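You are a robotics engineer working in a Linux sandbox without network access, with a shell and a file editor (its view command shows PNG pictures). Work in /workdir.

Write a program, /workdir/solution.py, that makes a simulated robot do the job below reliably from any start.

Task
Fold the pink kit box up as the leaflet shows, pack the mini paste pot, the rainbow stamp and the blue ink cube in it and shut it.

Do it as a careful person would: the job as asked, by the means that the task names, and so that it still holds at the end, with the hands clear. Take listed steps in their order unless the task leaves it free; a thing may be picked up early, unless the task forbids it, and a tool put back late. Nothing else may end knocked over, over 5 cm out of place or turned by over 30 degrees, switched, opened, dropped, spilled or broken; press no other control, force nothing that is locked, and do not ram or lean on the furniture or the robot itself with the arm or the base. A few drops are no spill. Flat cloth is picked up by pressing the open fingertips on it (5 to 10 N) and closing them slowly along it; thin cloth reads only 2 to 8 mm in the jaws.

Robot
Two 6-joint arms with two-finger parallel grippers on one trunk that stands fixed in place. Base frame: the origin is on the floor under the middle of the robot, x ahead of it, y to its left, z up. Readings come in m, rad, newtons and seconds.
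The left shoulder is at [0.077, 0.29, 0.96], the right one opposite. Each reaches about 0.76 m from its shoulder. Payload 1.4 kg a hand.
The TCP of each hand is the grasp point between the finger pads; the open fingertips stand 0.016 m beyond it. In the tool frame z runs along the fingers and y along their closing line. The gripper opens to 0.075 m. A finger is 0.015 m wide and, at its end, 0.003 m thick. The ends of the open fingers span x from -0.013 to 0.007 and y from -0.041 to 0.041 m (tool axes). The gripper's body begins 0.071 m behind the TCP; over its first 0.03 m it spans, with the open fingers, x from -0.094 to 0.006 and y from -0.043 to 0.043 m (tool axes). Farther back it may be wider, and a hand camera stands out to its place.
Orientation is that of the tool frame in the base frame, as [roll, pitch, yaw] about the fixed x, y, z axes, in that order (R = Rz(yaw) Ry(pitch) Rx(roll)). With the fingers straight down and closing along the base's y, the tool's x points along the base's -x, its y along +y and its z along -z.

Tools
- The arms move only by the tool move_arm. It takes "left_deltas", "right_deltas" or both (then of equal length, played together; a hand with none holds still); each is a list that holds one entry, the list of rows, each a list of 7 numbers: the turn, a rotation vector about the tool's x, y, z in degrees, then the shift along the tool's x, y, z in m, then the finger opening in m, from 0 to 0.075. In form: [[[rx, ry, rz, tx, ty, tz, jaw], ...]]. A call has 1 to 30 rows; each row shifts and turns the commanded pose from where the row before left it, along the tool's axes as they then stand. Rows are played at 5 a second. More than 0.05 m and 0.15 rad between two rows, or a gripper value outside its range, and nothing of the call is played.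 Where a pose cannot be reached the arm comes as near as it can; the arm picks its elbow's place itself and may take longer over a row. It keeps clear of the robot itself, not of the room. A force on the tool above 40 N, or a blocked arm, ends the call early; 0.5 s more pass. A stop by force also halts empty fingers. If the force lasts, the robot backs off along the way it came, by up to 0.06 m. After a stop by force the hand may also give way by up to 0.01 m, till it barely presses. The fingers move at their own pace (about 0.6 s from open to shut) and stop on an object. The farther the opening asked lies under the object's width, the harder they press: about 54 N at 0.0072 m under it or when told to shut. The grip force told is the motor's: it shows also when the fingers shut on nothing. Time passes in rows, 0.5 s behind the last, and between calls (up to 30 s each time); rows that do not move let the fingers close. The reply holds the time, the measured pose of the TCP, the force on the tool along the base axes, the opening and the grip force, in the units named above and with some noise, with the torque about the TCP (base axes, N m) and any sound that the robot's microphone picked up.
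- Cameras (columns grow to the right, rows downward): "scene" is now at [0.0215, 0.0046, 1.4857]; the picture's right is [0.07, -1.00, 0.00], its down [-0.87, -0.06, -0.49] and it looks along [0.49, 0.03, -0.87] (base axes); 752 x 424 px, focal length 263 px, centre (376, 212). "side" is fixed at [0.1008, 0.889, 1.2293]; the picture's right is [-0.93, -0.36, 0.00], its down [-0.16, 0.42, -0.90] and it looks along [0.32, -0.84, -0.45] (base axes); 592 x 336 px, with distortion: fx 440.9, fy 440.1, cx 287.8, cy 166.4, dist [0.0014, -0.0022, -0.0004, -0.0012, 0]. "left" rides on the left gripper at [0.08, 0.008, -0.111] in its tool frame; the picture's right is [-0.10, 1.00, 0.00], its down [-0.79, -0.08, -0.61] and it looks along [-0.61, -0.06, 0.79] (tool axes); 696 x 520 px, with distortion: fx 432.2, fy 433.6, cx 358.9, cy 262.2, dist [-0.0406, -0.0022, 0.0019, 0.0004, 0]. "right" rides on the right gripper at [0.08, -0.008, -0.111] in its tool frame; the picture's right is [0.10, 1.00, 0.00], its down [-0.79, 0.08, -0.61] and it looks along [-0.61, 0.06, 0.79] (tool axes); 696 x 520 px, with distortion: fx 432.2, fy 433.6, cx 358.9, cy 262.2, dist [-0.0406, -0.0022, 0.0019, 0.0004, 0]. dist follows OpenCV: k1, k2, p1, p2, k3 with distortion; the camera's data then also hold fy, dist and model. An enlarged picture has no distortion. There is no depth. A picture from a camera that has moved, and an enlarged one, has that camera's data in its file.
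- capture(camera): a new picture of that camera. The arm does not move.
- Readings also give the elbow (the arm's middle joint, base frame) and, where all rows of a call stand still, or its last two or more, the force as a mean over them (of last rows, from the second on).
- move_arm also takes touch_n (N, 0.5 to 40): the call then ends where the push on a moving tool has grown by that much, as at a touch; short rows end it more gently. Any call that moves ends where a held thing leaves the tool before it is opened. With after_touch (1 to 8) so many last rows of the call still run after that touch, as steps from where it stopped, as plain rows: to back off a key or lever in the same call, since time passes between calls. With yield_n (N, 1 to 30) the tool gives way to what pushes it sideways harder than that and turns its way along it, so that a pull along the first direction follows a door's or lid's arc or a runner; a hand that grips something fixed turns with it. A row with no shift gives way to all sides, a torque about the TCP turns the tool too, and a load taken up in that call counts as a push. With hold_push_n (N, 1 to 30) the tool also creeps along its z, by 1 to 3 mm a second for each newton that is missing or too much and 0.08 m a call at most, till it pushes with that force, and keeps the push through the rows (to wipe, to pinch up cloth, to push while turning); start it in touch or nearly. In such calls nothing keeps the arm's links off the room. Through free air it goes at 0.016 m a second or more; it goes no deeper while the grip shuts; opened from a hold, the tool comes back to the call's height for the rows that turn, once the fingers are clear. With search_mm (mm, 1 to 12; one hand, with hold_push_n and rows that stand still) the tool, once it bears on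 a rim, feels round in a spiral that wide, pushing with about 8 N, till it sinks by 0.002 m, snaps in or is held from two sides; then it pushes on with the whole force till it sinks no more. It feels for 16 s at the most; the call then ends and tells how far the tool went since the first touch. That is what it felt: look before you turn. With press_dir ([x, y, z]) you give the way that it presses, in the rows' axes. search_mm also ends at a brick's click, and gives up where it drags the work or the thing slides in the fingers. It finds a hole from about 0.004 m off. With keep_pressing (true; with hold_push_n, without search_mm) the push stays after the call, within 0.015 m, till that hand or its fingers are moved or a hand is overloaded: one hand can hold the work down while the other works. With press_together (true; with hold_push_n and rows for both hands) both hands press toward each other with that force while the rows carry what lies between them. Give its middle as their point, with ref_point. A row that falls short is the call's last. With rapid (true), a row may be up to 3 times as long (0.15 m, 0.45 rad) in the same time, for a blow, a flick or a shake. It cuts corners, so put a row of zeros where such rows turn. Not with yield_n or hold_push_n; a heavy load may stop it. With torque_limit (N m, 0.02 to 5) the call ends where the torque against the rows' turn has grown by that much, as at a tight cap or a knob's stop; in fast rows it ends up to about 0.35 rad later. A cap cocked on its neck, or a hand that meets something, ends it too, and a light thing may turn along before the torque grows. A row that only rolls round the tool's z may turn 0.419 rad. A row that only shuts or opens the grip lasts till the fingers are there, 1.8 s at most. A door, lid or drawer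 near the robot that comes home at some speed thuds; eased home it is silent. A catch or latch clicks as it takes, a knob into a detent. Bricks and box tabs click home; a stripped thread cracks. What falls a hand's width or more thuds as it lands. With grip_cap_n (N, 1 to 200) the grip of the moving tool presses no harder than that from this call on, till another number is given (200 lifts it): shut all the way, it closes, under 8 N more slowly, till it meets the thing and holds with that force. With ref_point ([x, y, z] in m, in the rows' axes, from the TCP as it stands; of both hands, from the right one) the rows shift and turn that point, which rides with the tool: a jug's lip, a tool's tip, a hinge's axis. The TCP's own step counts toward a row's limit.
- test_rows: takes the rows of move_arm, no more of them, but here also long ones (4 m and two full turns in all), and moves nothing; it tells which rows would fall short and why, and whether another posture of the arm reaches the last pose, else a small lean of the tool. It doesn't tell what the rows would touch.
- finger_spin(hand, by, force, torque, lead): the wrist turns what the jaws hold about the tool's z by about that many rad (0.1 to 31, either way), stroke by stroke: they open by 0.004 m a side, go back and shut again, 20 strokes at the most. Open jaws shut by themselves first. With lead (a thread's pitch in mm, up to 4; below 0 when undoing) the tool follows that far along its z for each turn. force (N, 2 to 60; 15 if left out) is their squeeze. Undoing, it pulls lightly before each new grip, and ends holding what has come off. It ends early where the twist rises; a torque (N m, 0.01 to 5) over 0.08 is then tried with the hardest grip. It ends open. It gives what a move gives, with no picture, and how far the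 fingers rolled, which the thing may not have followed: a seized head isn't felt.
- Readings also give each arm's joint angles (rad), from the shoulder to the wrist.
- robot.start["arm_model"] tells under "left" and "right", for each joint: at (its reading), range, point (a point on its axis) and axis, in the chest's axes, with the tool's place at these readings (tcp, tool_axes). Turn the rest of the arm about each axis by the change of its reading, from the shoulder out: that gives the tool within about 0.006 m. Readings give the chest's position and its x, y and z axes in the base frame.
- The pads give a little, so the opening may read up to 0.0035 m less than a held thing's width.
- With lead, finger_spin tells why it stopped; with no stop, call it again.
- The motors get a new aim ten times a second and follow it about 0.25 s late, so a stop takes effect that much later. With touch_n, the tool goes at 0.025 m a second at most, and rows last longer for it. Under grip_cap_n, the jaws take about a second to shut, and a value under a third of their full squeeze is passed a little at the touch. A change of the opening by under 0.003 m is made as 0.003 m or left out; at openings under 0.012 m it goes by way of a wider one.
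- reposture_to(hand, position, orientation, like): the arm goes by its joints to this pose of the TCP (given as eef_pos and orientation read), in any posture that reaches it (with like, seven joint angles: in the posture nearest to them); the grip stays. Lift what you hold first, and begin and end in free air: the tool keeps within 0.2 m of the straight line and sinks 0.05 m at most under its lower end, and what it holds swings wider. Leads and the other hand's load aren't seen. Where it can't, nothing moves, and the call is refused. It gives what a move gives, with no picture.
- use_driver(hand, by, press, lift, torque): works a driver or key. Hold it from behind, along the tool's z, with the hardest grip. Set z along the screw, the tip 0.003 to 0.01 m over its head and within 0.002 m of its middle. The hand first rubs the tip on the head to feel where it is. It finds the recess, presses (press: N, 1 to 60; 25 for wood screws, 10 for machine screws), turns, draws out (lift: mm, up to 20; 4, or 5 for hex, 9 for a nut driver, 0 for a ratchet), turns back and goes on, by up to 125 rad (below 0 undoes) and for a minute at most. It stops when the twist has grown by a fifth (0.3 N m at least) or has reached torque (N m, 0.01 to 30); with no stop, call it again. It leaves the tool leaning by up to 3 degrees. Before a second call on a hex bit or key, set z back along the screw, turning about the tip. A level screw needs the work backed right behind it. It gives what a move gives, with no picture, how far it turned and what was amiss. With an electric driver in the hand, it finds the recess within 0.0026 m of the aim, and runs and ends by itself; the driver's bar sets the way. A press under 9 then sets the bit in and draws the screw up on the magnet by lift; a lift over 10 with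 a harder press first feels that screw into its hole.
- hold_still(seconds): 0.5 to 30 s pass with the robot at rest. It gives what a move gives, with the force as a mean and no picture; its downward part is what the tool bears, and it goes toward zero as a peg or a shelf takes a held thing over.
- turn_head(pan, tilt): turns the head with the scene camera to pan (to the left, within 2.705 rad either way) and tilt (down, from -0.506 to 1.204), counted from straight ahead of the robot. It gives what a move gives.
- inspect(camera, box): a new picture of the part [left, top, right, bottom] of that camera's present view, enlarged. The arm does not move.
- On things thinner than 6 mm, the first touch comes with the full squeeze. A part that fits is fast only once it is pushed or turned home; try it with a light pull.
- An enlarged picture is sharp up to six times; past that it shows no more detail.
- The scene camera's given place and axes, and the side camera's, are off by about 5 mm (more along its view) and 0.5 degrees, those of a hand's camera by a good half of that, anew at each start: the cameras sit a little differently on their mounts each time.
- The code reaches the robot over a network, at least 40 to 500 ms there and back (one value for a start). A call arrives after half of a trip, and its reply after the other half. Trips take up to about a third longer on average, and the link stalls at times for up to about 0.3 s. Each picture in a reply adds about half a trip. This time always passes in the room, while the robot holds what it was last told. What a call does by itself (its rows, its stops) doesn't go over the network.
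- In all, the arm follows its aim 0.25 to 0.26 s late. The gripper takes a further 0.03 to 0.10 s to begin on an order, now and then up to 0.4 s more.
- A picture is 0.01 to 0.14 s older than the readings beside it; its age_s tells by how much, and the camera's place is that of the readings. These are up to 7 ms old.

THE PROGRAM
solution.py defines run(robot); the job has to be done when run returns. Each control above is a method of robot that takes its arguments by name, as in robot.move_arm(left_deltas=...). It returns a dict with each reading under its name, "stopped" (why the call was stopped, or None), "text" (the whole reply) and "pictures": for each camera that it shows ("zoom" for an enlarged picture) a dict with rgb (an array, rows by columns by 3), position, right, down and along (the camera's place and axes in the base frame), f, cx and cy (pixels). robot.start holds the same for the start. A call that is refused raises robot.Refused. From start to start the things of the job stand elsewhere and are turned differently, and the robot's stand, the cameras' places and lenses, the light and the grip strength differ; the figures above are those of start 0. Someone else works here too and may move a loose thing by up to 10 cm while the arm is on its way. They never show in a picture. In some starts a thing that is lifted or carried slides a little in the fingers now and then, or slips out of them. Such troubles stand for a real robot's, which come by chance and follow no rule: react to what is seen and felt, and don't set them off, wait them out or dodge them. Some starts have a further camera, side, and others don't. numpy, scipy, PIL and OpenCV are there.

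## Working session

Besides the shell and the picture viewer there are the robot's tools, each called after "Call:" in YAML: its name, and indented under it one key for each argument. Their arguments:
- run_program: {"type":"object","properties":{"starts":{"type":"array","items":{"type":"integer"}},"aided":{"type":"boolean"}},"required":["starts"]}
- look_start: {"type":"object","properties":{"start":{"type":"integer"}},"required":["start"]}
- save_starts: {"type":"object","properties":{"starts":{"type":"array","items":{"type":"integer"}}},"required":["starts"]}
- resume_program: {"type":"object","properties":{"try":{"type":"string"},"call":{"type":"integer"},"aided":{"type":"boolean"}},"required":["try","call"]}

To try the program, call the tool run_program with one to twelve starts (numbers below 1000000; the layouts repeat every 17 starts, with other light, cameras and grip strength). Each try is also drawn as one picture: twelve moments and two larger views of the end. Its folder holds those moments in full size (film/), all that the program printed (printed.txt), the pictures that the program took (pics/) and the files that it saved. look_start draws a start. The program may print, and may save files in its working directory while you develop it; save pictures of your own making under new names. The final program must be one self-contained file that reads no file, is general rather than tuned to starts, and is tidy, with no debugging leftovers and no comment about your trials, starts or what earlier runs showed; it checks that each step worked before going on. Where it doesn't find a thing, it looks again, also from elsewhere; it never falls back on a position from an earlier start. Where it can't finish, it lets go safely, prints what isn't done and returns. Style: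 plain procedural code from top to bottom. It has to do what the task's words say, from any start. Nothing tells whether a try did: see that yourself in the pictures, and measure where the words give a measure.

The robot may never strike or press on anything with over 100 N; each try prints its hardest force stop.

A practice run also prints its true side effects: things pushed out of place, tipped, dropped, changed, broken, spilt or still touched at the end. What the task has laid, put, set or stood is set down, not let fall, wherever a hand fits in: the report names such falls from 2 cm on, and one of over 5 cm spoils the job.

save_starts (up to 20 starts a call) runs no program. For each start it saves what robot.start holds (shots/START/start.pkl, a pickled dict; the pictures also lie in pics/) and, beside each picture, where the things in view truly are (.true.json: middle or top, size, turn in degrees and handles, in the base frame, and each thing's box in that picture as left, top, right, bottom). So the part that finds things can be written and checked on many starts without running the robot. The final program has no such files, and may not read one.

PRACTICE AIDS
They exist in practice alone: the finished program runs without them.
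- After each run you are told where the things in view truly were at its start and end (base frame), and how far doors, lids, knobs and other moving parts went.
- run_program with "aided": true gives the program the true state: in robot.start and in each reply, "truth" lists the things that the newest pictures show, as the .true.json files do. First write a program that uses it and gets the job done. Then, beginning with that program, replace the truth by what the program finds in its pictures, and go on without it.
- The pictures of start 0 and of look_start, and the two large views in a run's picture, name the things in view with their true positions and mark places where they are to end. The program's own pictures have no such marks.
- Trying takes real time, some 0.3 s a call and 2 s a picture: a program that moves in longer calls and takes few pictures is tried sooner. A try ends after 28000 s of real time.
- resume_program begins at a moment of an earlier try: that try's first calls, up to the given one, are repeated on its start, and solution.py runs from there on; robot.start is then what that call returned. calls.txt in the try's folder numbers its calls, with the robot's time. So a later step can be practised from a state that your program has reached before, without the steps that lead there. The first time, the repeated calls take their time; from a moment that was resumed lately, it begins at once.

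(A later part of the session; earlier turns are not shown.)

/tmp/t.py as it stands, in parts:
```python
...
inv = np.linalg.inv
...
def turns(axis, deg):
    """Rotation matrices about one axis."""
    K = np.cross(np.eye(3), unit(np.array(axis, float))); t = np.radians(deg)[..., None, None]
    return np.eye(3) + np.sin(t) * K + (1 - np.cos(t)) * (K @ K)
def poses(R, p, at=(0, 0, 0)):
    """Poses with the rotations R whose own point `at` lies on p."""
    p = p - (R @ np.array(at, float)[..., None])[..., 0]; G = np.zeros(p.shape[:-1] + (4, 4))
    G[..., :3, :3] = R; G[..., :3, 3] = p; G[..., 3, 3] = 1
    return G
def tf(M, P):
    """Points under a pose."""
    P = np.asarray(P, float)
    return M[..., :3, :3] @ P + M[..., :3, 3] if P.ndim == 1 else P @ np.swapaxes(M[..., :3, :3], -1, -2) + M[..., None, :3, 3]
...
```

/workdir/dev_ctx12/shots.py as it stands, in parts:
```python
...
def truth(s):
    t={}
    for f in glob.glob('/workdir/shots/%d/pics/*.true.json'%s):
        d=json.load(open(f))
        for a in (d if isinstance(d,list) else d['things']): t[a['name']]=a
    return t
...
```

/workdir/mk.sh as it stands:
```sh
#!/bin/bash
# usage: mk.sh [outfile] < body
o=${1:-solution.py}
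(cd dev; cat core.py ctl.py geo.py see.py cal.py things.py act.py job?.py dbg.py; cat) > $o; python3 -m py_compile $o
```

```bash
cd /workdir; cat dev/things.py; cat rp.sh v.sh; ls runs/062_start50/pics | sed -n 20,50p | tr '\n' ' '
```

```text
# ---- seeing the board and the loose things ----------------------------------------------------
def read_map(v, image, P):
    """A map's values at points of the room."""
    return sample(image, pixels(v, tf(inv(v['M']), P)))
def log_colours(v):
    """The picture's logarithm, and whether it shows the robot (0), the box (0.7) or something else (1)."""
    pink = cv2.dilate(v['pink'], np.ones((3, 3))); clear = cv2.copyMakeBorder(v['clear'], 0, STEP, 0, STEP, 0)[:pink.shape[0], :pink.shape[1]]
    return np.dstack([np.log(v['rgb'] + 8), clear * (1 - 0.3 * pink)])
def slim(v):
    """What is needed of a picture to find the board."""
    return dict(M=v['M'], f=v['f'], centre=v['centre'], map=np.ascontiguousarray(log_colours(v)[..., 1::2]))
def find_board(views):
    """Fit the board's outline to where dark meets light; gives the share of the outline that was seen so."""
    u, v = np.arange(-0.15, 0.151, 0.01), np.arange(-0.39, 0.391, 0.01)
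    P = np.vstack([np.c_[u, 0 * u + BOARD[1], 0 * u], np.c_[0 * v + BOARD[0], v, 0 * v]]); out = np.repeat([Y, X], [len(u), len(v)], 0); P, out = np.vstack([P, -P]), np.vstack([out, -out])
    def contrast(C, view, width):
        foot = P - 0.008 * Z * (dot(tf(inv(S['board']), view['M'][:3, 3]) - P, out) > 0)
        inside, outside = (read_map(view, view['map'], tf(C, foot + s * width * out)) for s in (-1, 1))
        return np.clip(np.exp(outside[..., 0] - inside[..., 0]) - 1, -0.3, 1.5) * (np.minimum(inside[..., 1], outside[..., 1]) > 0.99)
    for step, n in (0.009, 9), (0.004, 3), (0.002, 2), (0.001, 2), (0.0004, 2):
        x, y, yaw = grid(*[np.arange(-n, n + 1) * step] * 3); C = S['board'] @ poses(turns(Z, 180 * yaw), np.c_[x, y, 0 * x]); score = 0
        for view in views: score = score + piecemeal(contrast, C, view, max(0.0012, step))
        i = score.sum(1).argmax(); S['board'] = C[i]
    return (score[i] > 0.3).mean()
def resting(u, v, yaw):
    """Poses of a thing at these places of the board: on it, tipped over its rim, or beside it."""
    P = np.c_[u, v, 0 * u]; over = np.abs(P) - np.r_[BOARD, 1]; d = np.maximum(0, over.max(1, keepdims=True))
    tilt = (d > 0) * (d < 0.022) * np.arcsin(0.008 / (d + 0.022)); drop = np.where(d < 0.022, d * np.sin(tilt), 0.008)
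    return S['board'] @ poses(Rv(np.cross(Z, np.sign(P) * (over == d)) * tilt) @ turns(Z, yaw), P - drop * Z)
def thing_maps(v):
    """For each pixel: its log colours, whether it counts, and whether it is dark, wooden, blue or white."""
    r, g, b = np.moveaxis(v['rgb'] + 8, -1, 0); level = np.median(v['bare']) + 8 if len(v['bare']) > 30 else 70; grey = np.abs(r - b) < 0.2 * g
    return log_colours(v), np.float32(np.dstack([grey & (g < 1.7 * level), (r > 1.25 * b) & (g > 1.1 * b) & (g > 1.3 * level), b > 1.4 * r, grey & (g > 1.6 * level)]))
DARK, WOOD, BLUE, WHITE = range(4)
TOPS = {POT: (0.017, DARK), STAMP: (0.004, WOOD), CUBE: (0.01, BLUE)}  # from which height up each thing has which colour
def likeness(C, name, v, logs, kinds, blur=0.0017):
    """How well the poses C of a thing agree with a picture, from -1 to 1: by the colour of its upper part, by that part's outline, and by the pot's pale body."""
    size = np.array(SIZES[name]); low, colour = TOPS[name]; out = turns(Z, np.arange(7.5, 360, 15)) @ X; high = size[2]; tall = (high - low) / size[0]
    edge = 0.02 * out if name == POT else out / np.abs(out).max(1, keepdims=True) * size / 2
    normal = out if name == POT else np.round(out / 1.414 / np.abs(out).max(1, keepdims=True) - 0.2 * np.sign(out))
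    sight = unit(tf(inv(C), v['M'][:3, 3]) - high * Z); facing = np.maximum(0, sight @ normal.T); face = np.vstack([0.8 * edge, 0.45 * edge[::3]])[:{STAMP: 24}.get(name)]
    P = tf(C, np.vstack([face + high * Z, edge + (low + high) / 2 * Z])); kind = np.r_[colour + (name == CUBE) * (face[:, 0] > 0), [colour] * 24]
    weight = np.c_[np.outer(np.maximum(0, sight[:, 2]), np.ones(len(face))) / len(face), facing * tall / 6]
    score = (weight * (read_map(v, logs, P)[..., 3] > 0.99) * (2 * read_map(v, kinds, P)[:, range(len(kind)), kind] - 1.3)).sum(1) / weight.sum(1) / 1.4
    aside = np.cross(Z, sight); flank = rim(name)[(aside[:, :2] @ rim(name).T).argmax(1)] @ np.eye(2, 3); middle = (low + high) / 2 * Z
    P = np.concatenate([edge + np.where(facing > 0, low, high)[..., None] * Z, np.stack([middle + flank, middle - flank], 1)], 1)
    across = np.concatenate([np.cross(np.cross(Z, normal), sight[:, None]), 6 * tall * np.stack([aside, aside], 1)], 1); weight = np.linalg.norm(across, axis=-1)
    a, b = (read_map(v, logs, tf(C, P + s * unit(across))) for s in (-blur, blur)); counts = np.minimum(a[..., 3], b[..., 3]) + np.maximum(a[..., 3], b[..., 3]) > 1.69
    step = (a - b)[..., :3]
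    step[:, :24] = np.median([np.roll(step[:, :24], k, 1) for k in (-1, 0, 1)], 0)
    outline = (weight * counts * (np.tanh(np.abs(step).max(-1) / (0.15 if name == POT else 0.6)) - 0.35)).sum(1) / weight.sum(1) / 1.3
    if name != POT: return score + outline
    facing = np.maximum(0, facing - 0.1); lid, body, under = (read_map(v, logs, tf(C, edge + z * Z)) for z in (0.021, 0.012, 0.004))
    band = (np.minimum(lid[..., 3], body[..., 3]) > 0.99) * (np.tanh((np.minimum(body, under + 0.3) - lid)[..., 1] / 0.6) - 0.4)
    return np.minimum(score, 3 * score - 1) / 4 * (score > 0) + np.minimum(0, score) + 0.8 * outline + 0.9 * (facing * band).sum(1) / (facing.sum(1) + 0.3)
def nearness(v, C):
    """How much a picture counts for things at the poses C."""
    return 1 if v['camera'] == 'scene' else np.minimum(1.5, 0.25 / np.linalg.norm(v['M'][:3, 3] - C[:, :3, 3], axis=1))
def sharpen(C, name, v, maps):
    """A thing's pose as a camera close by has it, with the distance taken from its size."""
    ray = unit(tf(C, 0.015 * Z) - v['M'][:3, 3]); aside = unit(np.cross(ray, Z)); axes = np.array([5 * ray, aside, np.cross(ray, aside)]); home = C[2, 3]
    if likeness(C[None], name, v, *maps) < 0.3: return C
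    for step in (0.0006, 0.0003):
        x = np.c_[tuple(grid(*[np.arange(-3, 4) * step] + [np.arange(-2, 3) * step] * 2, [0] if name == POT else [-1, 0, 1]))]
        C = moved(C @ poses(turns(Z, 1.5 * x[:, 3]), np.zeros((1, 3))), x[:, :3] @ axes)
        C = C[(likeness(C, name, v, *maps, 0.0007) + likeness(C, name, v, *maps) - ((C[:, 2, 3] - home) / 0.015) ** 2).argmax()]
    return C
def find_thing(name, views, maps):
    """Look for a thing round where it was, or all over the board if it is missing; says whether it was seen."""
    was = S['things'].get(name); turned = {POT: [0], STAMP: range(0, 180, 30), CUBE: range(0, 360, 30)}[name]; step = 0.003 if name == POT else 0.007
    x = np.c_[tuple(grid(np.arange(-0.23, 0.23, step), np.arange(-0.45, 0.45, step), turned))]
    if name not in S['missing']: x = x[np.linalg.norm(x[:, :2] - tf(inv(S['board']), was[:3, 3])[:2], axis=1) < 0.125]
    for keep, step in ((20, 0.0015 if name == POT else 0.003), (3, 0.0015), (1, 0.0007), (1, 0)):
        C = resting(*x.T); score = sum(piecemeal(likeness, C, name, view, *m) * nearness(view, C) for view, m in zip(views, maps))
        if was is not None: score += 0.2 * np.exp(-np.sum((C[:, :3, 3] - was[:3, 3]) ** 2, 1) / 0.015 ** 2)
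        x = (x[np.argsort(-score)[:keep], None] + np.c_[tuple(grid(*[[0, -step, step]] * 2, [0] if name == POT else np.arange(-3, 4) * 2000 * step))]).reshape(-1, 3)
    S['dbg'] = score.max(), C[score.argmax()]
    C = C[score.argmax()]; stayed = was is not None and apart(C, was)[0] < 0.012
    if score.max() < (0.45 if stayed else 0.7): return False
    for view, m in zip(views, maps):
        if nearness(view, C[None]) > 1.1: C = sharpen(C, name, view, m)
    S['dbg'] = score.max(), C; C = C @ poses(turns(Z, np.arange(0, 360, {POT: 1, STAMP: 180, CUBE: 180}[name])), np.zeros((1, 3)))
    S['things'][name] = C[0 if was is None else (C[:, :3, 0] @ was[:3, 0]).argmax()]; S['missing'].discard(name)
    return True
def search_box(views, B, far, turn):
    """The place, within `far` and `turn` degrees of B, where the box covers the pink best."""
    yaws = np.arange(-turn, turn + 1, 10); x, y = grid(*[np.arange(-far, far + 0.001, 0.02)] * 2); P = cloud(SIZES, np.eye(4))[:-1:5]
    C = poses(turns(Z, yaws)[:, None] @ B[:3, :3], B[:3, 3] + np.c_[x, y, 0 * x])
    score = sum(read_map(v, log_colours(v)[..., 3] * (2.2 * np.float32(v['pink']) - 0.7), tf(C, P)).sum(-1) for v in views)
    tries = np.array([B] + [slide_to_fit(views, C[i, score[i].argmax()], S['ang'], 0.008) for i in np.argsort(-score.max(1))[:5]])
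    return tries[agreement(views, tries, S['ang']).argmax()]
def explained(views, B, ang):
    """The share of the pink in the pictures that the box accounts for."""
    return agreement(views, B, ang) / (1 + sum(np.maximum(0, v['worth']).sum() for v in views))
def look(*hands):
    """Measure the box and the loose things with the scene camera and these hands' cameras; gives the things that were seen."""
    whole = tf(S['board'], np.c_[tuple(grid([-0.2, 0.2], [-0.42, 0.2], [0]))]) if S['missing'] else np.zeros((0, 3))
    views = [scene_view(np.vstack([cloud()[:-1], whole]))] + [hand_view(h) for h in hands]; fit_box(views)
    maps = [thing_maps(v) for v in views]
    for h, (name, held) in list(S['held'].items()):
        if not S['arm'][h]['push'].any() and (np.array(apart(panel(name) @ held, here(h))) > [0.006, 4]).any(): took(h, name)
    return [name for name in SIZES if find_thing(name, views, maps)]
#!/bin/bash
# rp.sh 'f5_*' [v]  |  rp.sh f5_0408 0.7 (draws /tmp/a.png)
cd /workdir; t=/tmp/rp$$.py; ./mk.sh $t < dev/replay.txt; OMP_NUM_THREADS=1 python3 $t "$@"; rm $t
#!/bin/bash
# v.sh run pattern cols scale [last n]
python3 - "$@" <<'P'
import sys,glob,re; sys.path.insert(0,'/workdir/dev')
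import cam
a=sys.argv; run=sorted(glob.glob('/workdir/runs/'+a[1]+'*'))[-1]
fs=[f for f in sorted(glob.glob(run+'/pics/*.png')) if re.search(a[2],f.split('/')[-1]) and '/000_' not in f]
if len(a)>5: fs=eval('fs['+a[5]+']')
print(len(fs)); cam.montage(fs,'/tmp/a.png',int(a[3]),float(a[4]))
P
016_left.png 019_left.json 019_left.png 021_left.json 021_left.png 024_left.json 024_left.png 027_left.json 027_left.png 030_left.json 030_left.png 032_left.json 032_left.png 035_left.json 035_left.png 039_zoom.json 039_zoom.png 042_right.json 042_right.png 045_right.json 045_right.png 048_right.json 048_right.png 050_right.json 050_right.png 053_right.json 053_right.png 056_right.json 056_right.png 059_right.json 059_right.png 
```

```bash
cd /workdir; cat dev/see.py
```

```text
# ---- seeing the box ---------------------------------------------------------------------
HINGES = list(PANELS)[1:]
STEP = 7
def border(name):
    """Points along a panel's free edges and its own crease, and the way out from each."""
    c = np.array(PANELS[name][3]); P, out = [], []
    for a, b in zip(c, np.roll(c, 1, 0)):
        t = np.arange(0.003, np.linalg.norm(b - a) - 0.002, 0.005); d = unit(b - a); n = np.array([d[1], -d[0]])
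        P += list(a + t[:, None] * d); out += [n * np.sign(n @ (a - c.mean(0)))] * len(t)
    children = [np.float32(panel[3]) for panel in PANELS.values() if panel[0] == name]
    k = [all(cv2.pointPolygonTest(child, tuple(p), True) < -0.001 for child in children) for p in P]; P, out = np.array(P)[k], np.array(out)[k]
    P[:, 1] -= 0.002 * (P[:, 1] < -0.191) * (np.abs(np.abs(P[:, 0]) - 0.0452) < 0.017)
    return np.c_[P, np.full(len(P), CARD / 2)], np.c_[out, np.zeros(len(P))]
BORDERS = {name: border(name) for name in HINGES}
CORNERS = {name: np.array([(*c, CARD / 2) for c in panel[3]]) for name, panel in PANELS.items()}
def pixels(v, P):
    return P[..., :2] / np.maximum(P[..., 2:], 0.02) * v['f'] + v['centre']
def sample(image, uv):
    """A picture's values at many places; zero outside it."""
    n = uv[..., 0].size; flat = np.zeros((n // 1024 * 1024 + 1024, 2), np.float32); flat[:n] = uv.reshape(-1, 2)
    return cv2.remap(image, flat.reshape(-1, 1024, 2), None, cv2.INTER_LINEAR).reshape(len(flat), -1)[:n].reshape(uv.shape[:-1] + image.shape[2:])
def robot_hides(M, rays):
    """Which rays of the camera at M may meet a hand, an arm or the beam."""
    rays = rays @ M[:3, :3].T; hands = [(inv(here(h)), gap(h)) for h in H]
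    balls = np.vstack([swept(h, here(h), 0)[-13:] for h in H]); t = np.full(len(rays), 0.04); hit = np.zeros(len(rays), bool); live = np.arange(len(rays))
    for _ in range(24):
        P = M[:3, 3] + t[live, None] * rays[live]; beam = np.linalg.norm(np.maximum(0, [P[:, 0] - 0.15, P[:, 2] - 0.85, 0.8 - P[:, 2]]), axis=0)
        d = np.minimum.reduce([hand_distance(tf(G, P), jaw) for G, jaw in hands] + [(cdist(P, balls[:, :3]) - balls[:, 3]).min(1) - 0.004, beam - 0.008])
        met = d < 0.001 + 0.005 * t[live]; hit[live[met]] = True; t[live] += d; live = live[~met & (P[:, 2] > 0.72)]
    return hit
def prepare(camera, picture, M):
    """A picture without distortion, taken from the pose M, with maps of what is pink, of its edges, and of what may be hidden."""
    f = picture['f']; K = np.array([[f, 0, picture['cx']], [0, picture.get('fy', f), picture['cy']], [0, 0, 1.]]); plain = K.copy(); plain[1, 1] = f
    rgb = cv2.undistort(picture['rgb'], K, np.array(picture.get('dist', [0.] * 5)), None, plain).astype(np.float32) * S['balance'][camera]
    rgb = cv2.GaussianBlur(rgb, (0, 0), 0.8); r, g, b = np.moveaxis(rgb, -1, 0); tint = (r + b) / 2 - g
    pink = ((tint > 0.085 * g + 4) & (r > b + 2) & (b > g) & (r > 62)).astype(np.uint8); inner = cv2.erode(cv2.morphologyEx(pink, cv2.MORPH_CLOSE, np.ones((7, 7))), np.ones((5, 5)))
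    slope = lambda image: [cv2.Sobel(image, cv2.CV_32F, *d) / 8 for d in ((1, 0), (0, 1))]
    height, width = g.shape; u, w = np.meshgrid(np.arange(STEP // 2, width, STEP), np.arange(STEP // 2, height, STEP))
    rays = unit(np.stack([u - K[0, 2], w - K[1, 2], f + 0 * u], -1).reshape(-1, 3)); hidden = robot_hides(M, rays)
    shown = lambda: cv2.erode(cv2.resize(1 - np.float32(hidden.reshape(u.shape)), None, None, STEP, STEP, cv2.INTER_NEAREST), np.ones((7, 7)), borderValue=0); clear = shown()
    for name, thing in S['things'].items(): hidden |= np.linalg.norm(np.cross(rays, tf(inv(M) @ thing, [0, 0, 0.012])), axis=1) < 0.031
    down = rays @ M[:3, :3].T; reach = (M[2, 3] - S['board'][2, 3]) / np.maximum(1e-3, -down[:, 2]); ground = tf(inv(S['board']), M[:3, 3] + reach[:, None] * down)
    seen = pink[w, u].ravel() > 0; near = cv2.dilate(pink, np.ones((5, 5))); area = (np.minimum(reach, np.linalg.norm(M[:3, 3] - S['B'][:3, 3]) + 0.05) * 1000 * STEP / f) ** 2
    return dict(M=M, f=f, centre=K[:2, 2], rgb=rgb, camera=camera, clear=clear, free=shown(), rays=np.float32(rays), pink=pink,
                bare=g[w, u].ravel()[~seen & ~hidden & (np.abs(ground[:, :2]) < BOARD).all(1)],
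                worth=np.float32(area * np.where(seen, (ground[:, 0] < 0.19) & (np.abs(ground[:, 1]) < 0.42), -0.7 * ~hidden)),
                slopes=np.dstack([s * near / 6 for s in slope(tint)] + [s * inner / 0.04 for s in slope(np.log(g + 10))]))
def first_hit(F, P):
    """How many times as far as the points P the first panel lies on their rays; the panels' poses F and the points are in the camera's frame."""
    out = np.float32(99); P = np.float32(np.swapaxes(P, -1, -2))
    for name, M in F.items():
        V = tf(M, CORNERS[name]); sides = np.cross(V, np.roll(V, 1, -2)); sides *= np.sign(dot(sides, V.mean(-2, keepdims=True)))
        d = np.float32(np.concatenate([sides, (M[..., :3, 2] / (dot(M[..., :3, 2], V[..., 0, :]) + 1e-9))[..., None, :]], -2)) @ P
        out = np.where(d[..., :-1, :].min(-2) > 0, np.minimum(out, 1 / np.maximum(1e-6, d[..., -1, :])), out)
    return out
def edges(v, F, names, offsets):
    """For the borders of these panels: where they show, the way across, whether they stand free and in sight, and how much of an edge lies at each offset."""
    shape = np.broadcast_shapes(*[F[n].shape for n in names]); M = np.stack([np.broadcast_to(F[n], shape) for n in names], -3)
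    M = M[..., np.repeat(range(len(names)), [len(BORDERS[n][0]) for n in names]), :3, :]; P, out = (np.vstack([BORDERS[n][i] for n in names]) for i in (0, 1))
    P, out, up = np.einsum('...ij,...j', M[..., :3], P) + M[..., 3], np.einsum('...ij,...j', M[..., :3], out), M[..., 2]
    across = unit(np.cross(np.cross(out, up), P)); across *= np.sign(dot(across, out)); n = unit(across[..., :2])
    uv = pixels(v, P + across * np.abs(dot(across, up)) * CARD / 2); beyond = first_hit(F, P + 0.0025 * across)
    shown = ((beyond - 1) * P[..., 2] > 0.008) & (sample(v['free'], uv) > 0.5) & (P[..., 2] > 0.05)
    g = sample(v['slopes'], uv[..., None, :] + n[..., None, :] * offsets[:, None]); g = g[..., 0::2] * n[..., None, :1] + g[..., 1::2] * n[..., None, 1:]
    return uv, n, shown, np.where(beyond[..., None] > 9, -g[..., 0], np.abs(g[..., 1])), beyond > 9
def agreement(views, B, ang, names=()):
    """How well states of the box explain the pictures, in square millimetres: by what is pink, and by the edges of the named panels."""
    total = 0; offsets = np.arange(-4.5, 5, 1.5)
    for v in views:
        F = frames(inv(v['M']) @ B, ang); total = total + (first_hit(F, v['rays']) < 9) @ v['worth']
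        if names:
            _, _, shown, strength, _ = edges(v, F, names, offsets)
            total = total + 20 * (shown * ((np.minimum(1, strength) * np.exp(-offsets ** 2 / 40)).max(-1) - 0.4)).sum(-1)
    return total
def slide_to_fit(views, B, ang, most):
    """The place on the table where the box covers the pink best."""
    x, y, yaw = grid(*[[0, -1, 1]] * 3)
    for step in 0.002 * 2 ** np.arange(int(np.log2(most / 0.002)), -1, -1):
        for _ in range(8):
            C = poses(turns(Z, 300 * step * yaw) @ B[:3, :3], B[:3, 3] + step * np.c_[x, y, 0 * x]); i = (agreement(views, C, ang) - 15 * (x * x + y * y + yaw * yaw)).argmax(); B = C[i]
            if i == 0: break
    return B
def below(name):
    return [name] + [n for child, panel in PANELS.items() if panel[0] == name for n in below(child)]
GROUPS = [(['back wall', 'lid'], 10), (['left side'], 4), (['right side'], 4), (['front wall', 'wall top', 'inner wall'], 18)] + [([n], 4) for n in HINGES if 'ear' in n or 'wing' in n or n == 'flap']
MOST = {n: 100 if 'ear' in n else 95 for n in HINGES if n not in ('wall top', 'inner wall')}  # card springs back to no more than this
def scan_hinges(views, B, ang, expected, spread):
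    """Try each hinge that has been bent over its whole range; an angle far from the expected one needs good evidence."""
    ang = dict(ang)
    for group, step in GROUPS:
        loose = max(spread[n] for n in group)
        if loose == 0 or loose < 5 and max(ang[n] for n in group) < 6: continue
        for axes in (lambda n: np.arange(0, 109 if len(group) > 1 else 100, step), lambda n: ang[n] + np.arange(-2, 3) * step / 3)[:len(group)]:
            C = {n: np.r_[ang[n], expected[n], c] for n, c in zip(group, grid(*map(axes, group)))}
            doubt = sum(np.minimum(0.4 * (C[n] - expected[n]) ** 2, 120 + 2 * np.abs(C[n] - expected[n])) for n in group) * (1 if loose > 5 else 4)
            i = (agreement(views, B, {**ang, **C}, below(group[0])) - doubt).argmax(); ang.update({n: C[n][i] for n in group})
    return ang
def fit_edges(views, B, ang, spread, reaches, pivot=(0, 0, 0)):
    """Fit the box's pose and angles, and each camera's pose, to the edges found within `reaches` pixels of where they should be.
    spread: how far the pose (about the box's point `pivot`), the angles and each camera may be off. The cameras' poses are changed in the views."""
    n = 6 + len(HINGES); spread = np.maximum(1e-7, spread); home = [v['M'] for v in views]; x = np.zeros(n + 6 * len(views))
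    unpack = lambda x: (B @ poses(Rv(x[..., :3]), x[..., 3:6] + pivot, pivot), {**ang, **{k: ang[k] + np.degrees(x[..., 6 + j]) for j, k in enumerate(HINGES)}})
    for reach in reaches:
        offsets = np.arange(-reach - 1, reach + 1.1, 0.5); J, off, found = [], [], []
        for i, v in enumerate(views):
            own = np.r_[0:n, n + 6 * i:n + 6 * i + 6]; xs = x[own] + np.vstack([np.zeros(n + 6), 1e-5 * np.eye(n + 6)]); C, a = unpack(xs)
            F = frames(inv(home[i] @ nudge(xs[:, n:])) @ C, a); _, across, shown, g, outer = edges(v, {k: M[0] for k, M in F.items()}, HINGES, offsets)
            uv = pixels(v, np.concatenate([tf(F[k], BORDERS[k][0]) for k in HINGES], 1))
            peak = (g[:, 2:-2] >= g[:, 1:-3]) & (g[:, 2:-2] >= g[:, 3:-1]); j = (peak * g[:, 2:-2] * np.exp(-(offsets[2:-2] / reach) ** 2)).argmax(1)
            top = np.take_along_axis(g, j[:, None] + np.arange(5), 1); k = shown & (top[:, 2] > 0.45) & peak.any(1); w = np.maximum(1e-6, top - 0.5 * top[:, 2:3])
            rows = np.zeros((k.sum(), len(x))); rows[:, own] = ((uv[1:] - uv[0]) * across).sum(-1).T[k] / 1e-5
            J.append(rows); off.append((offsets[j + 2] + w @ np.arange(-1, 1.1, 0.5) / w.sum(1))[k]); found.append((k, shown, (np.minimum(1, top[:, 2]) ** 2 * np.where(outer, 1, 0.3))[k]))
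        J, off, sure = np.vstack(J), np.concatenate(off), np.concatenate([f[2] for f in found]); d = 0 * x; scale = max(0.6, reach / 4)
        for _ in range(6):
            w = sure / (1 + ((off - J @ d) / scale) ** 2) ** 2 / scale ** 2; A = J.T @ (J * w[:, None]) + np.diag(spread ** -2)
            d = np.linalg.solve(A, J.T @ (w * off) - x / spread ** 2)
        x = x + d
    for i, v in enumerate(views): v['M'] = home[i] @ nudge(x[n + 6 * i:]); v['matched'] = found[i][0].sum(); v['dbg'] = found[i]
    C, a = unpack(x)
    return C, {k: float(a[k]) for k in a}, inv(A), off - J @ d
def camera_pose(picture):
    return poses(Rv(rv(np.array([picture['right'], picture['down'], picture['along']]).T)), np.array(picture['position']))
def white_balance(rgb):
    """Gains that make the table and the walls grey."""
    p = rgb.reshape(-1, 3).astype(np.float32); p = p[(p.min(1) > 110) & (p.max(1) < 250) & (np.ptp(p, axis=1) < 0.17 * p[:, 1])]
    return np.median(p[:, 1:2] / p, 0) if len(p) > 100 else np.ones(3, np.float32)
def eye(h):
    return here(h) @ S['arm'][h]['mount'] @ nudge(S['arm'][h]['error'][12:])
def hand_view(h):
    return prepare(h, call('capture', camera=h)['pictures'][h], eye(h))
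def scene_view(P):
    """An enlarged picture of the part of the scene that holds the points P."""
    p = S['scene']; size = np.array(p['rgb'].shape[1::-1]); uv = pixels(dict(f=p['f'], centre=[p['cx'], p['cy']]), tf(inv(camera_pose(p)), P))
    low, high = uv.min(0) - 12, uv.max(0) + 12; half = np.clip(((high - low) / size).max(), 1 / 6, 1) * size / 2; middle = np.clip((low + high) / 2, half, size - half)
    p = call('inspect', camera='scene', box=[int(v) for v in (*(middle - half), *(middle + half))])['pictures']['zoom']
    return prepare('scene', p, S['scene fix'] @ camera_pose(p))
def fit_box(views):
    """Measure the box's pose and the angles of its hinges; those that have been worked on since they were last seen may be anywhere."""
    B, ang = S['B'], S['ang']; homes = [v['M'] for v in views]; cameras = np.concatenate([np.repeat([0.005, 0.0012] if v['camera'] in H else [0.0005, 0.0004], 3) for v in views])
    spread = {n: 0 if S['locked'] and n in FRONT + SIDES else 8 if S['seen'].get(n) != ang[n] else 2 * (ang[n] != 0) for n in HINGES}; spread['wall top'] = min(3, spread['wall top'])
    pushed = any(a['push'].any() for a in S['arm'].values()); pivot = np.zeros(3)
    if S['held'] and not pushed:
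        h = next(iter(S['held'])); B = here(h) @ inv(aim(h)) @ B; pivot = tf(inv(B), here(h)[:3, 3]); pose = [0.04, 0.04, 0.05, 0.002, 0.002, 0.001]
    elif pushed and lifted(): pose = [0.04, 0.04, 0.05, 0.006, 0.006, 0.004]
    else: pose = [0, 0, 0.05, 0.006, 0.006, 0]; B = lying()
    if not (pushed or S['held']):
        B = slide_to_fit(views, B, ang, 0.016)
        if explained(views, B, ang) < 0.75: B = search_box(views, B, 0.12, 40)
    for reaches in ((8, 4), (4, 2)):
        ang = scan_hinges(views, B, ang, S['ang'], spread)
        for v, M in zip(views, homes): v['M'] = M
        B, new, cov, _ = fit_edges(views, B, ang, np.r_[pose, np.radians(list(spread.values())), cameras], reaches, pivot)
        sure = dict(zip(HINGES, np.degrees(np.sqrt(np.diag(cov)[6:])))); ang.update({n: min(new[n], MOST.get(n, 180)) for n in HINGES if spread[n] and sure[n] < 4})
    S['B'], S['ang'], S['seen'] = B, ang, {n: ang[n] for n in HINGES if sure[n] < 2.5}
def unsure(*names):
    """Note that these hinges may have been moved."""
    for name in names: S['seen'].pop(name, None)
```

```bash
cd /workdir; ls runs/062_start50/pics | grep png | sed -n 22,40p | tr '\n' ' '; ./v.sh 062_start50 '^0(6[2-9]|[789].)_(right|zoom)' 3 0.6 0:6; cp /tmp/a.png /tmp/a50.png;  ls runs/062_start49/pics | grep png | sed -n 20,45p | tr '\n' ' '; grep -n "stamp" data/log_h15.txt | head -30 | cut -c1-150
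```

```text
050_right.png 053_right.png 056_right.png 059_right.png 061_right.png 064_right.png 067_right.png 069_right.png 075_zoom.png 076_zoom.png 077_left.png 078_right.png 079_zoom.png 083_zoom.png 084_right.png 101_zoom.png 102_left.png 103_right.png 106_zoom.png 6
043_right.png 046_right.png 048_right.png 051_right.png 053_right.png 056_right.png 058_right.png 061_right.png 063_right.png 066_right.png 070_zoom.png 071_zoom.png 072_left.png 073_right.png 074_zoom.png 077_zoom.png 078_right.png 080_zoom.png 081_right.png 084_zoom.png 085_right.png 087_zoom.png 088_right.png 091_zoom.png 092_right.png 095_zoom.png 24:LOOK 58 lr  B 0/0.0>0/0.0 stamp 1000? 
29:LOOK 62 r  B 0/0.0>0/0.0 stamp 1000? 
31:LOOK 65 r  B 0/0.0>0/0.0 stamp 1000? 
33:LOOK 68 r  B 0/0.0>0/0.0 stamp 1000? 
35:LOOK 71 r  B 0/0.0>0/0.0 stamp 1000? 
37:LOOK 74 r  B 0/0.0>0/0.0 stamp 1000? 
39:LOOK 78 l  B 0/0.0>0/0.1 stamp 1000? 
41:LOOK 81 l  B 0/0.1>0/0.0 stamp 1000? 
42:Trouble: the rainbow stamp is nowhere to be seen
44:LOOK 85 lr  B 0/0.1>0/0.0 iw 0>1(7) stamp 1000? 
47:LOOK 88 r  B 0/0.0>0/0.0 stamp 1000? 
49:LOOK 91 r  B 0/0.0>0/0.0 stamp 1000? 
51:LOOK 94 r  B 0/0.0>0/0.0 stamp 1000? 
53:LOOK 97 r  B 0/0.0>0/0.0 fw -0>4(-0) iw 1>-7(-0) stamp 1000? BAD
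55:LOOK 100 r  B 0/0.1>0/0.0 fw 4>4(-0) iw -7>-7(-0) stamp 1000? 
57:LOOK 104 l  B 0/0.0>0/0.0 fw 4>3(-0) ls -2>-3(-0) stamp 1000? 
59:LOOK 107 l  B 0/0.1>0/0.1 ls -3>-4(-0) stamp 1000? 
60:Trouble: the rainbow stamp is nowhere to be seen
62:LOOK 111 lr  B 0/0.1>0/0.0 iw -7>-0(-16) stamp 1000? BAD
65:LOOK 114 r  B 0/0.0>0/0.0 stamp 1000? 
67:LOOK 117 r  B 0/0.0>0/0.0 stamp 1000? 
69:LOOK 120 r  B 0/0.0>0/0.0 fw 1>5(-0) iw 0>-7(-0) stamp 1000? 
71:LOOK 123 r  B 0/0.0>0/0.0 fw 5>3(-0) iw -7>-4(-0) stamp 1000? 
73:LOOK 126 r  B 0/0.0>1/0.0 fw 3>3(-0) iw -4>-4(-0) stamp 1000? 
75:LOOK 130 l  B 0/0.1>0/0.0 stamp 1000? 
77:LOOK 133 l  B 0/0.0>0/0.0 stamp 1000? 
78:Trouble: the rainbow stamp is nowhere to be seen
80:LOOK 137 lr  B 0/0.1>0/0.0 iw -9>-3(-33) stamp 1000? BAD
83:LOOK 140 r  B 0/0.0>0/0.0 fw 3>3(-0) iw -3>-3(-0) stamp 1000? 
85:LOOK 144 r  B 0/0.0>0/0.0 fw 3>3(-0) stamp 1000? 
```

View /tmp/a50.png

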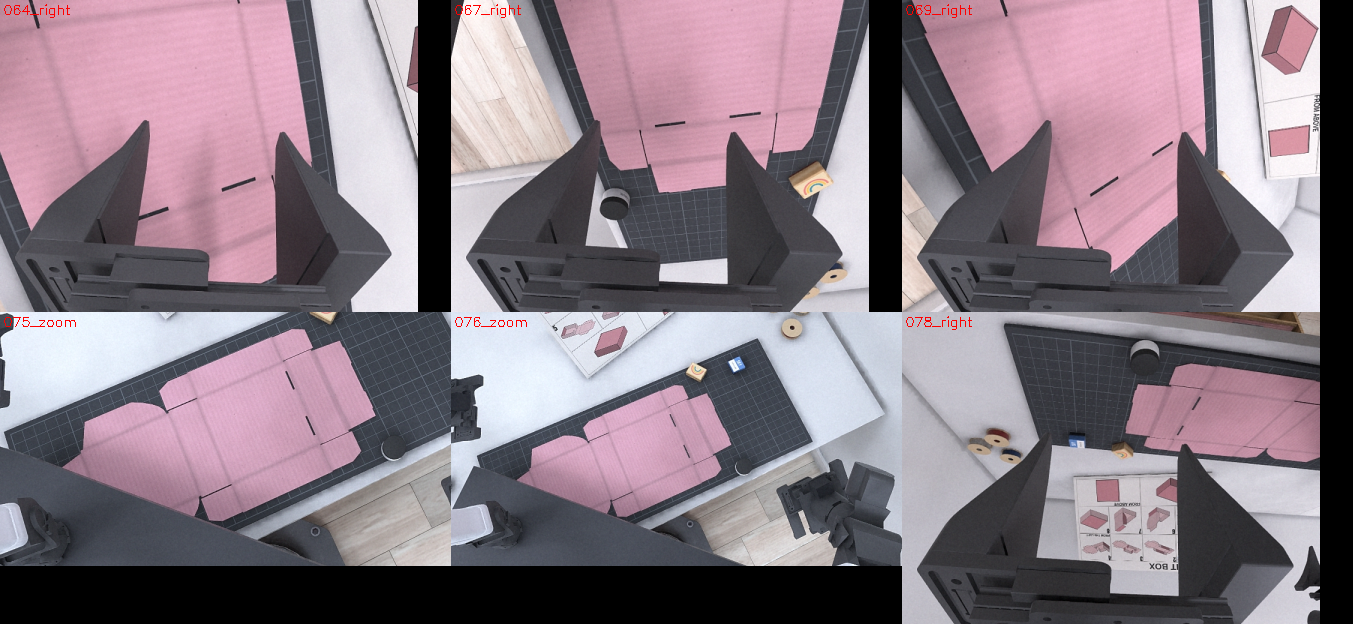

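```bash
cd /workdir; ./v.sh 062_start50 '^(084|10[1369]|11[0-9])_(right|zoom)' 3 0.6 0:6; cp /tmp/a.png /tmp/a50.png; ./v.sh 062_start49 '^(07[1378]|08[158])_(right|zoom)' 3 0.6 0:6; sed -n 66,76p runs/062_start50/calls.txt
```

```text
6
6
66 187.4 s move_arm
67 188.4 s move_arm
68 189.5 s move_arm
69 191.2 s move_arm
70 192.3 s move_arm
71 195.0 s move_arm
72 198.9 s move_arm
73 199.7 s move_arm
74 200.8 s move_arm
75 201.9 s move_arm
76 203.0 s move_arm
```

View /tmp/a50.png

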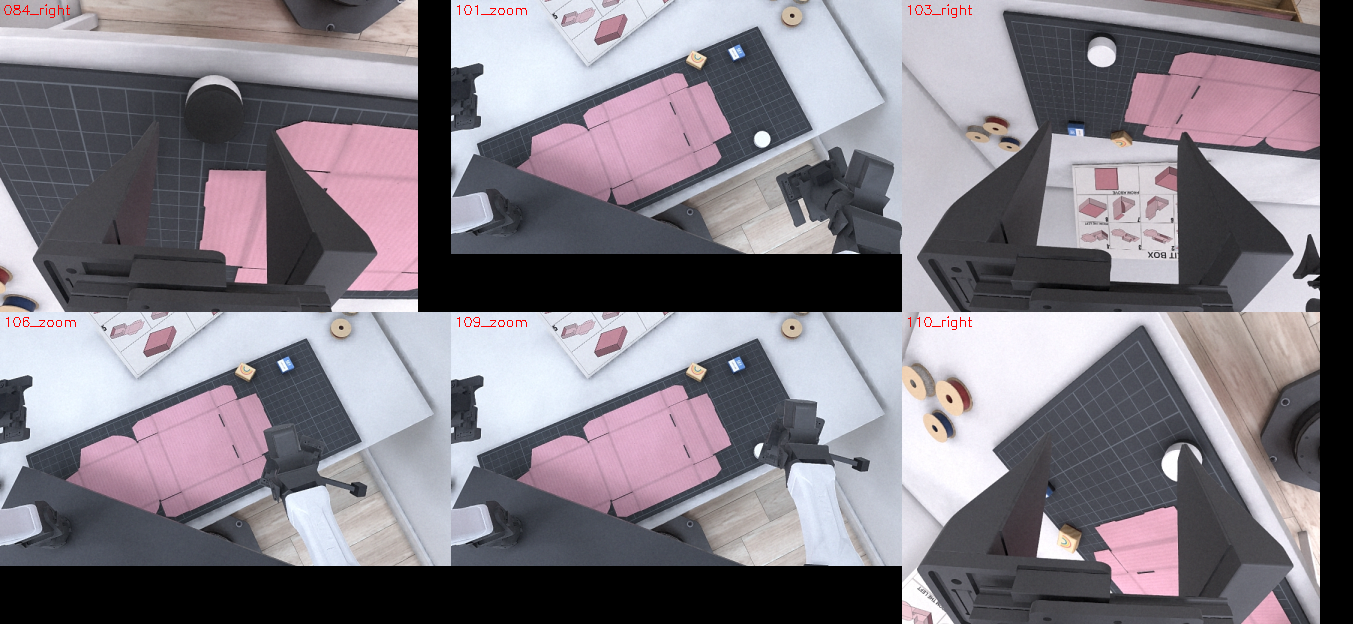

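View /tmp/a.png

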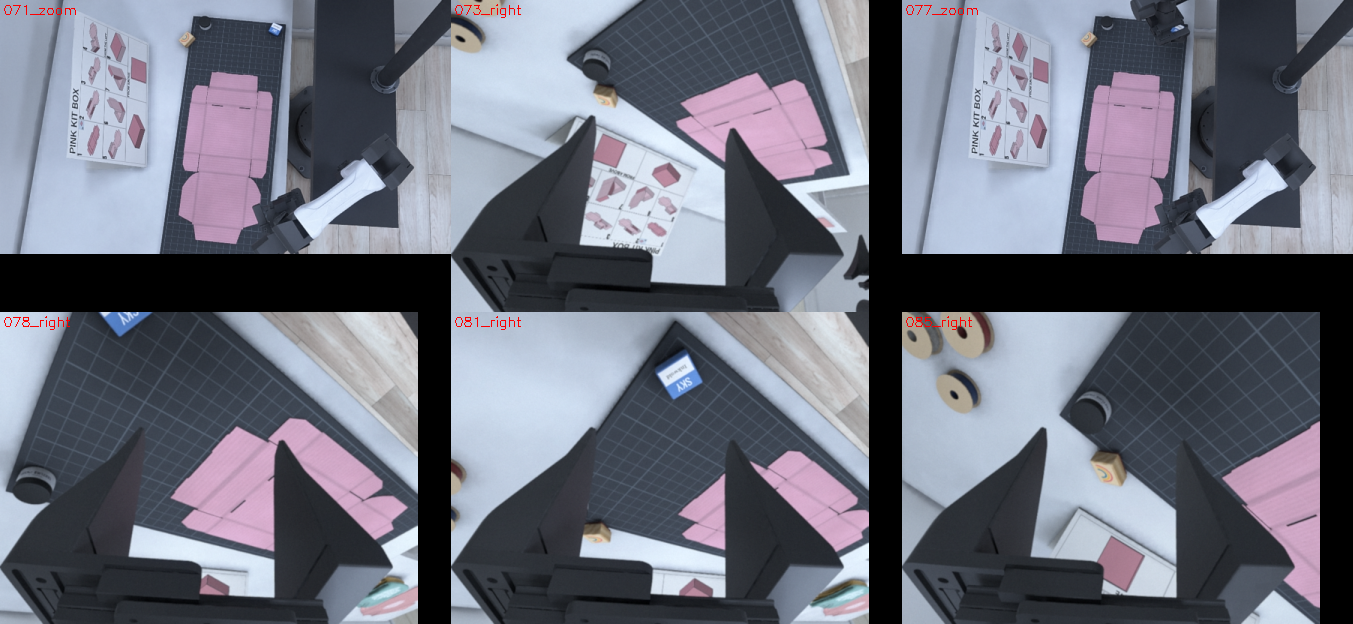

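```bash
cd /workdir; cat dev/tt.txt dev/shots.py; cat > /tmp/b.txt <<'E'
import shots
for s in range(17):
    t=shots.truth(s); b=t['black project board']; M=inv(poses(turns(Z,b['yaw']+90),np.r_[b['centre'][:2],0.738])); out=[]
    for n,a in t.items():
        if 'leaflet' in n: out.append('LEAF %s %.0f'%(tf(M,a['centre']).round(3),a['yaw']-b['yaw']))
    r=[tf(M,a['centre'])[:2].round(2).tolist() for n,a in t.items() if 'reel' in n]; ti=[tf(M,a['centre'])[:2].round(2).tolist() for n,a in t.items() if 'tin' in n]
    print(s,np.round(b['centre'][:2],2),*out,'reel',r,'tin',ti)
print({n:(a.get('size')) for n,a in t.items() if 'pink' not in n}); print(t['rainbow stamp'])
E
./mk.sh /tmp/t.py < /tmp/b.txt; OMP_NUM_THREADS=1 python3 /tmp/t.py; grep -n "stamp" data/log_h15.txt | sed -n '31,200p' | grep -v "Trouble\|==" | cut -c1-120 | sed -n '1,8p;$p'
```

```text
import glob
def cases(pat):
    for f in sorted(f for p in pat.split(',') for f in glob.glob('/workdir/data/%s.pkl' % p)):
        d = pickle.load(open(f, 'rb'))
        if 'gauge' in d['prior']: yield f.split('/')[-1][:-4], d
if __name__ == '__main__':
    t0=time.time(); E={n:[] for n in SIZES}; rng=np.random.default_rng(0)
    for k,(f,d) in enumerate(cases(sys.argv[1])):
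        close='shift_thing' in d['who']
        if not close and (k%int(sys.argv[2]) or d['prior']['ang']['lid']>50): continue
        restore(d['prior']); pics=list(d['pics']); S['B']=d['M'].get('B',S['B']); S['ang'].update(d['ang'])
        for p in pics: p['rgb'] = cv2.imdecode(p['png'], 1)
        globals()['call'] = lambda control, camera, **k: dict(pictures={camera if control == 'capture' else 'zoom': pics.pop(0)})
        views=[scene_view(cloud()[:-1])]+[hand_view(h) for h in d['hands']]; maps=[thing_maps(v) for v in views]
        target=min(SIZES,key=lambda n: np.linalg.norm(S['things'][n][:3,3]-here(d['hands'][0])[:3,3])) if close else None
        if len(sys.argv)>3: pickle.dump(dict(f=f,target=target,T=d['M'],board=S['board'],views=[{k:(np.float16(v[k]) if k=='rgb' else np.uint8(v[k]) if k=='clear' else v[k]) for k in ('M','f','centre','camera','rgb','clear','pink','bare')} for v in views]),open('/tmp/tc/%s.pkl'%f,'wb')); continue
        for n in SIZES:
            if n not in d['M']: continue
            T=d['M'][n]; c=[0,0,SIZES[n][2]/2]; S['things'][n]=moved(T,np.r_[rng.normal(size=2)*0.02,0]); ok=find_thing(n,views,maps); s,C=S['dbg']; e=np.linalg.norm(tf(C,c)-tf(T,c))*1e3
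            yaw=0 if n==POT else abs((np.degrees(np.arctan2(*(inv(T)@C)[1::-1,0]))+45)%90-45); E[n].append((ok,e,s,n==target))
            if n==target and (not ok or e>3 or yaw>8) or ok and (e>7 or yaw>20): print(f,n.split()[-1],'close'*(n==target),'s%.2f e%.0f y%.0f'%(s,e,yaw))
    for n,e in E.items():
        e=np.array(e,float); k=e[:,0]>0; c=e[:,3]>0; print(n,len(e),'seen',k.sum(),'err50/90',np.percentile(e[k,1],[50,90]).round(1),'close',c.sum(),np.percentile(e[c,1],[50,90]).round(1),'min',e[c,2].min().round(2),'missed good',((~k)&(e[:,1]<5)).sum(),'wrong scores',np.sort(e[e[:,1]>12,2])[::-1][:5].round(2))
    print('%.0fs'%(time.time()-t0))
import json,glob,pickle
def truth(s):
    t={}
    for f in glob.glob('/workdir/shots/%d/pics/*.true.json'%s):
        d=json.load(open(f))
        for a in (d if isinstance(d,list) else d['things']): t[a['name']]=a
    return t
def start(s): return pickle.load(open('/workdir/shots/%d/start.pkl'%s,'rb'))
0 [0.37 0.1 ] reel [] tin []
1 [0.37 0.17] reel [] tin []
2 [0.34 0.12] reel [] tin []
3 [0.31 0.14] reel [] tin []
4 [0.4  0.08] reel [] tin []
5 [0.44 0.12] reel [] tin []
6 [0.48 0.16] reel [] tin []
7 [0.38 0.11] reel [[0.11, -0.48]] tin []
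8 [0.38 0.1 ] reel [] tin []
9 [0.37 0.08] reel [[0.11, -0.5]] tin []
10 [0.39 0.15] reel [] tin []
11 [0.47 0.02] reel [] tin []
12 [0.47 0.09] reel [] tin []
13 [0.35 0.2 ] reel [] tin []
14 [0.3  0.16] reel [] tin []
15 [0.43 0.17] reel [] tin []
16 [0.34 0.1 ] reel [] tin []
{'mini paste pot': [0.04, 0.04, 0.028], 'rainbow stamp': [0.045, 0.035, 0.022], 'blue ink cube': [0.035, 0.035, 0.02], 'black project board': [0.8, 0.32, 0.008]}
{'name': 'rainbow stamp', 'centre': [0.579, 0.051, 0.749], 'size': [0.045, 0.035, 0.022], 'yaw': 80.0, 'tilt': 0, 'foot_top_z': [0.738, 0.76], 'box': [165, 299, 179, 314]}
184:LOOK 458 lr  B 2/0.4>1/0.0 stamp 4 
188:LOOK 462 r  B 1/0.0>1/0.1 rbe 83>79(83) stamp 4 
191:LOOK 475 l H B 1/0.3>0/0.1 stamp 4 
194:LOOK 496 lr  B 2/0.2>1/0.1 stamp 4 
198:LOOK 500 r  B 1/0.1>1/0.2 stamp 4 
200:LOOK 513 l H B 2/1.3>1/0.3 stamp 4? 
202:LOOK 517 l H B 1/0.2>2/0.5 stamp 4? 
236:move rainbow stamp right 2.47 30.0 [0.35 0.06]
299:Not done: pack the pot, the stamp and the cube; shut the lid
```

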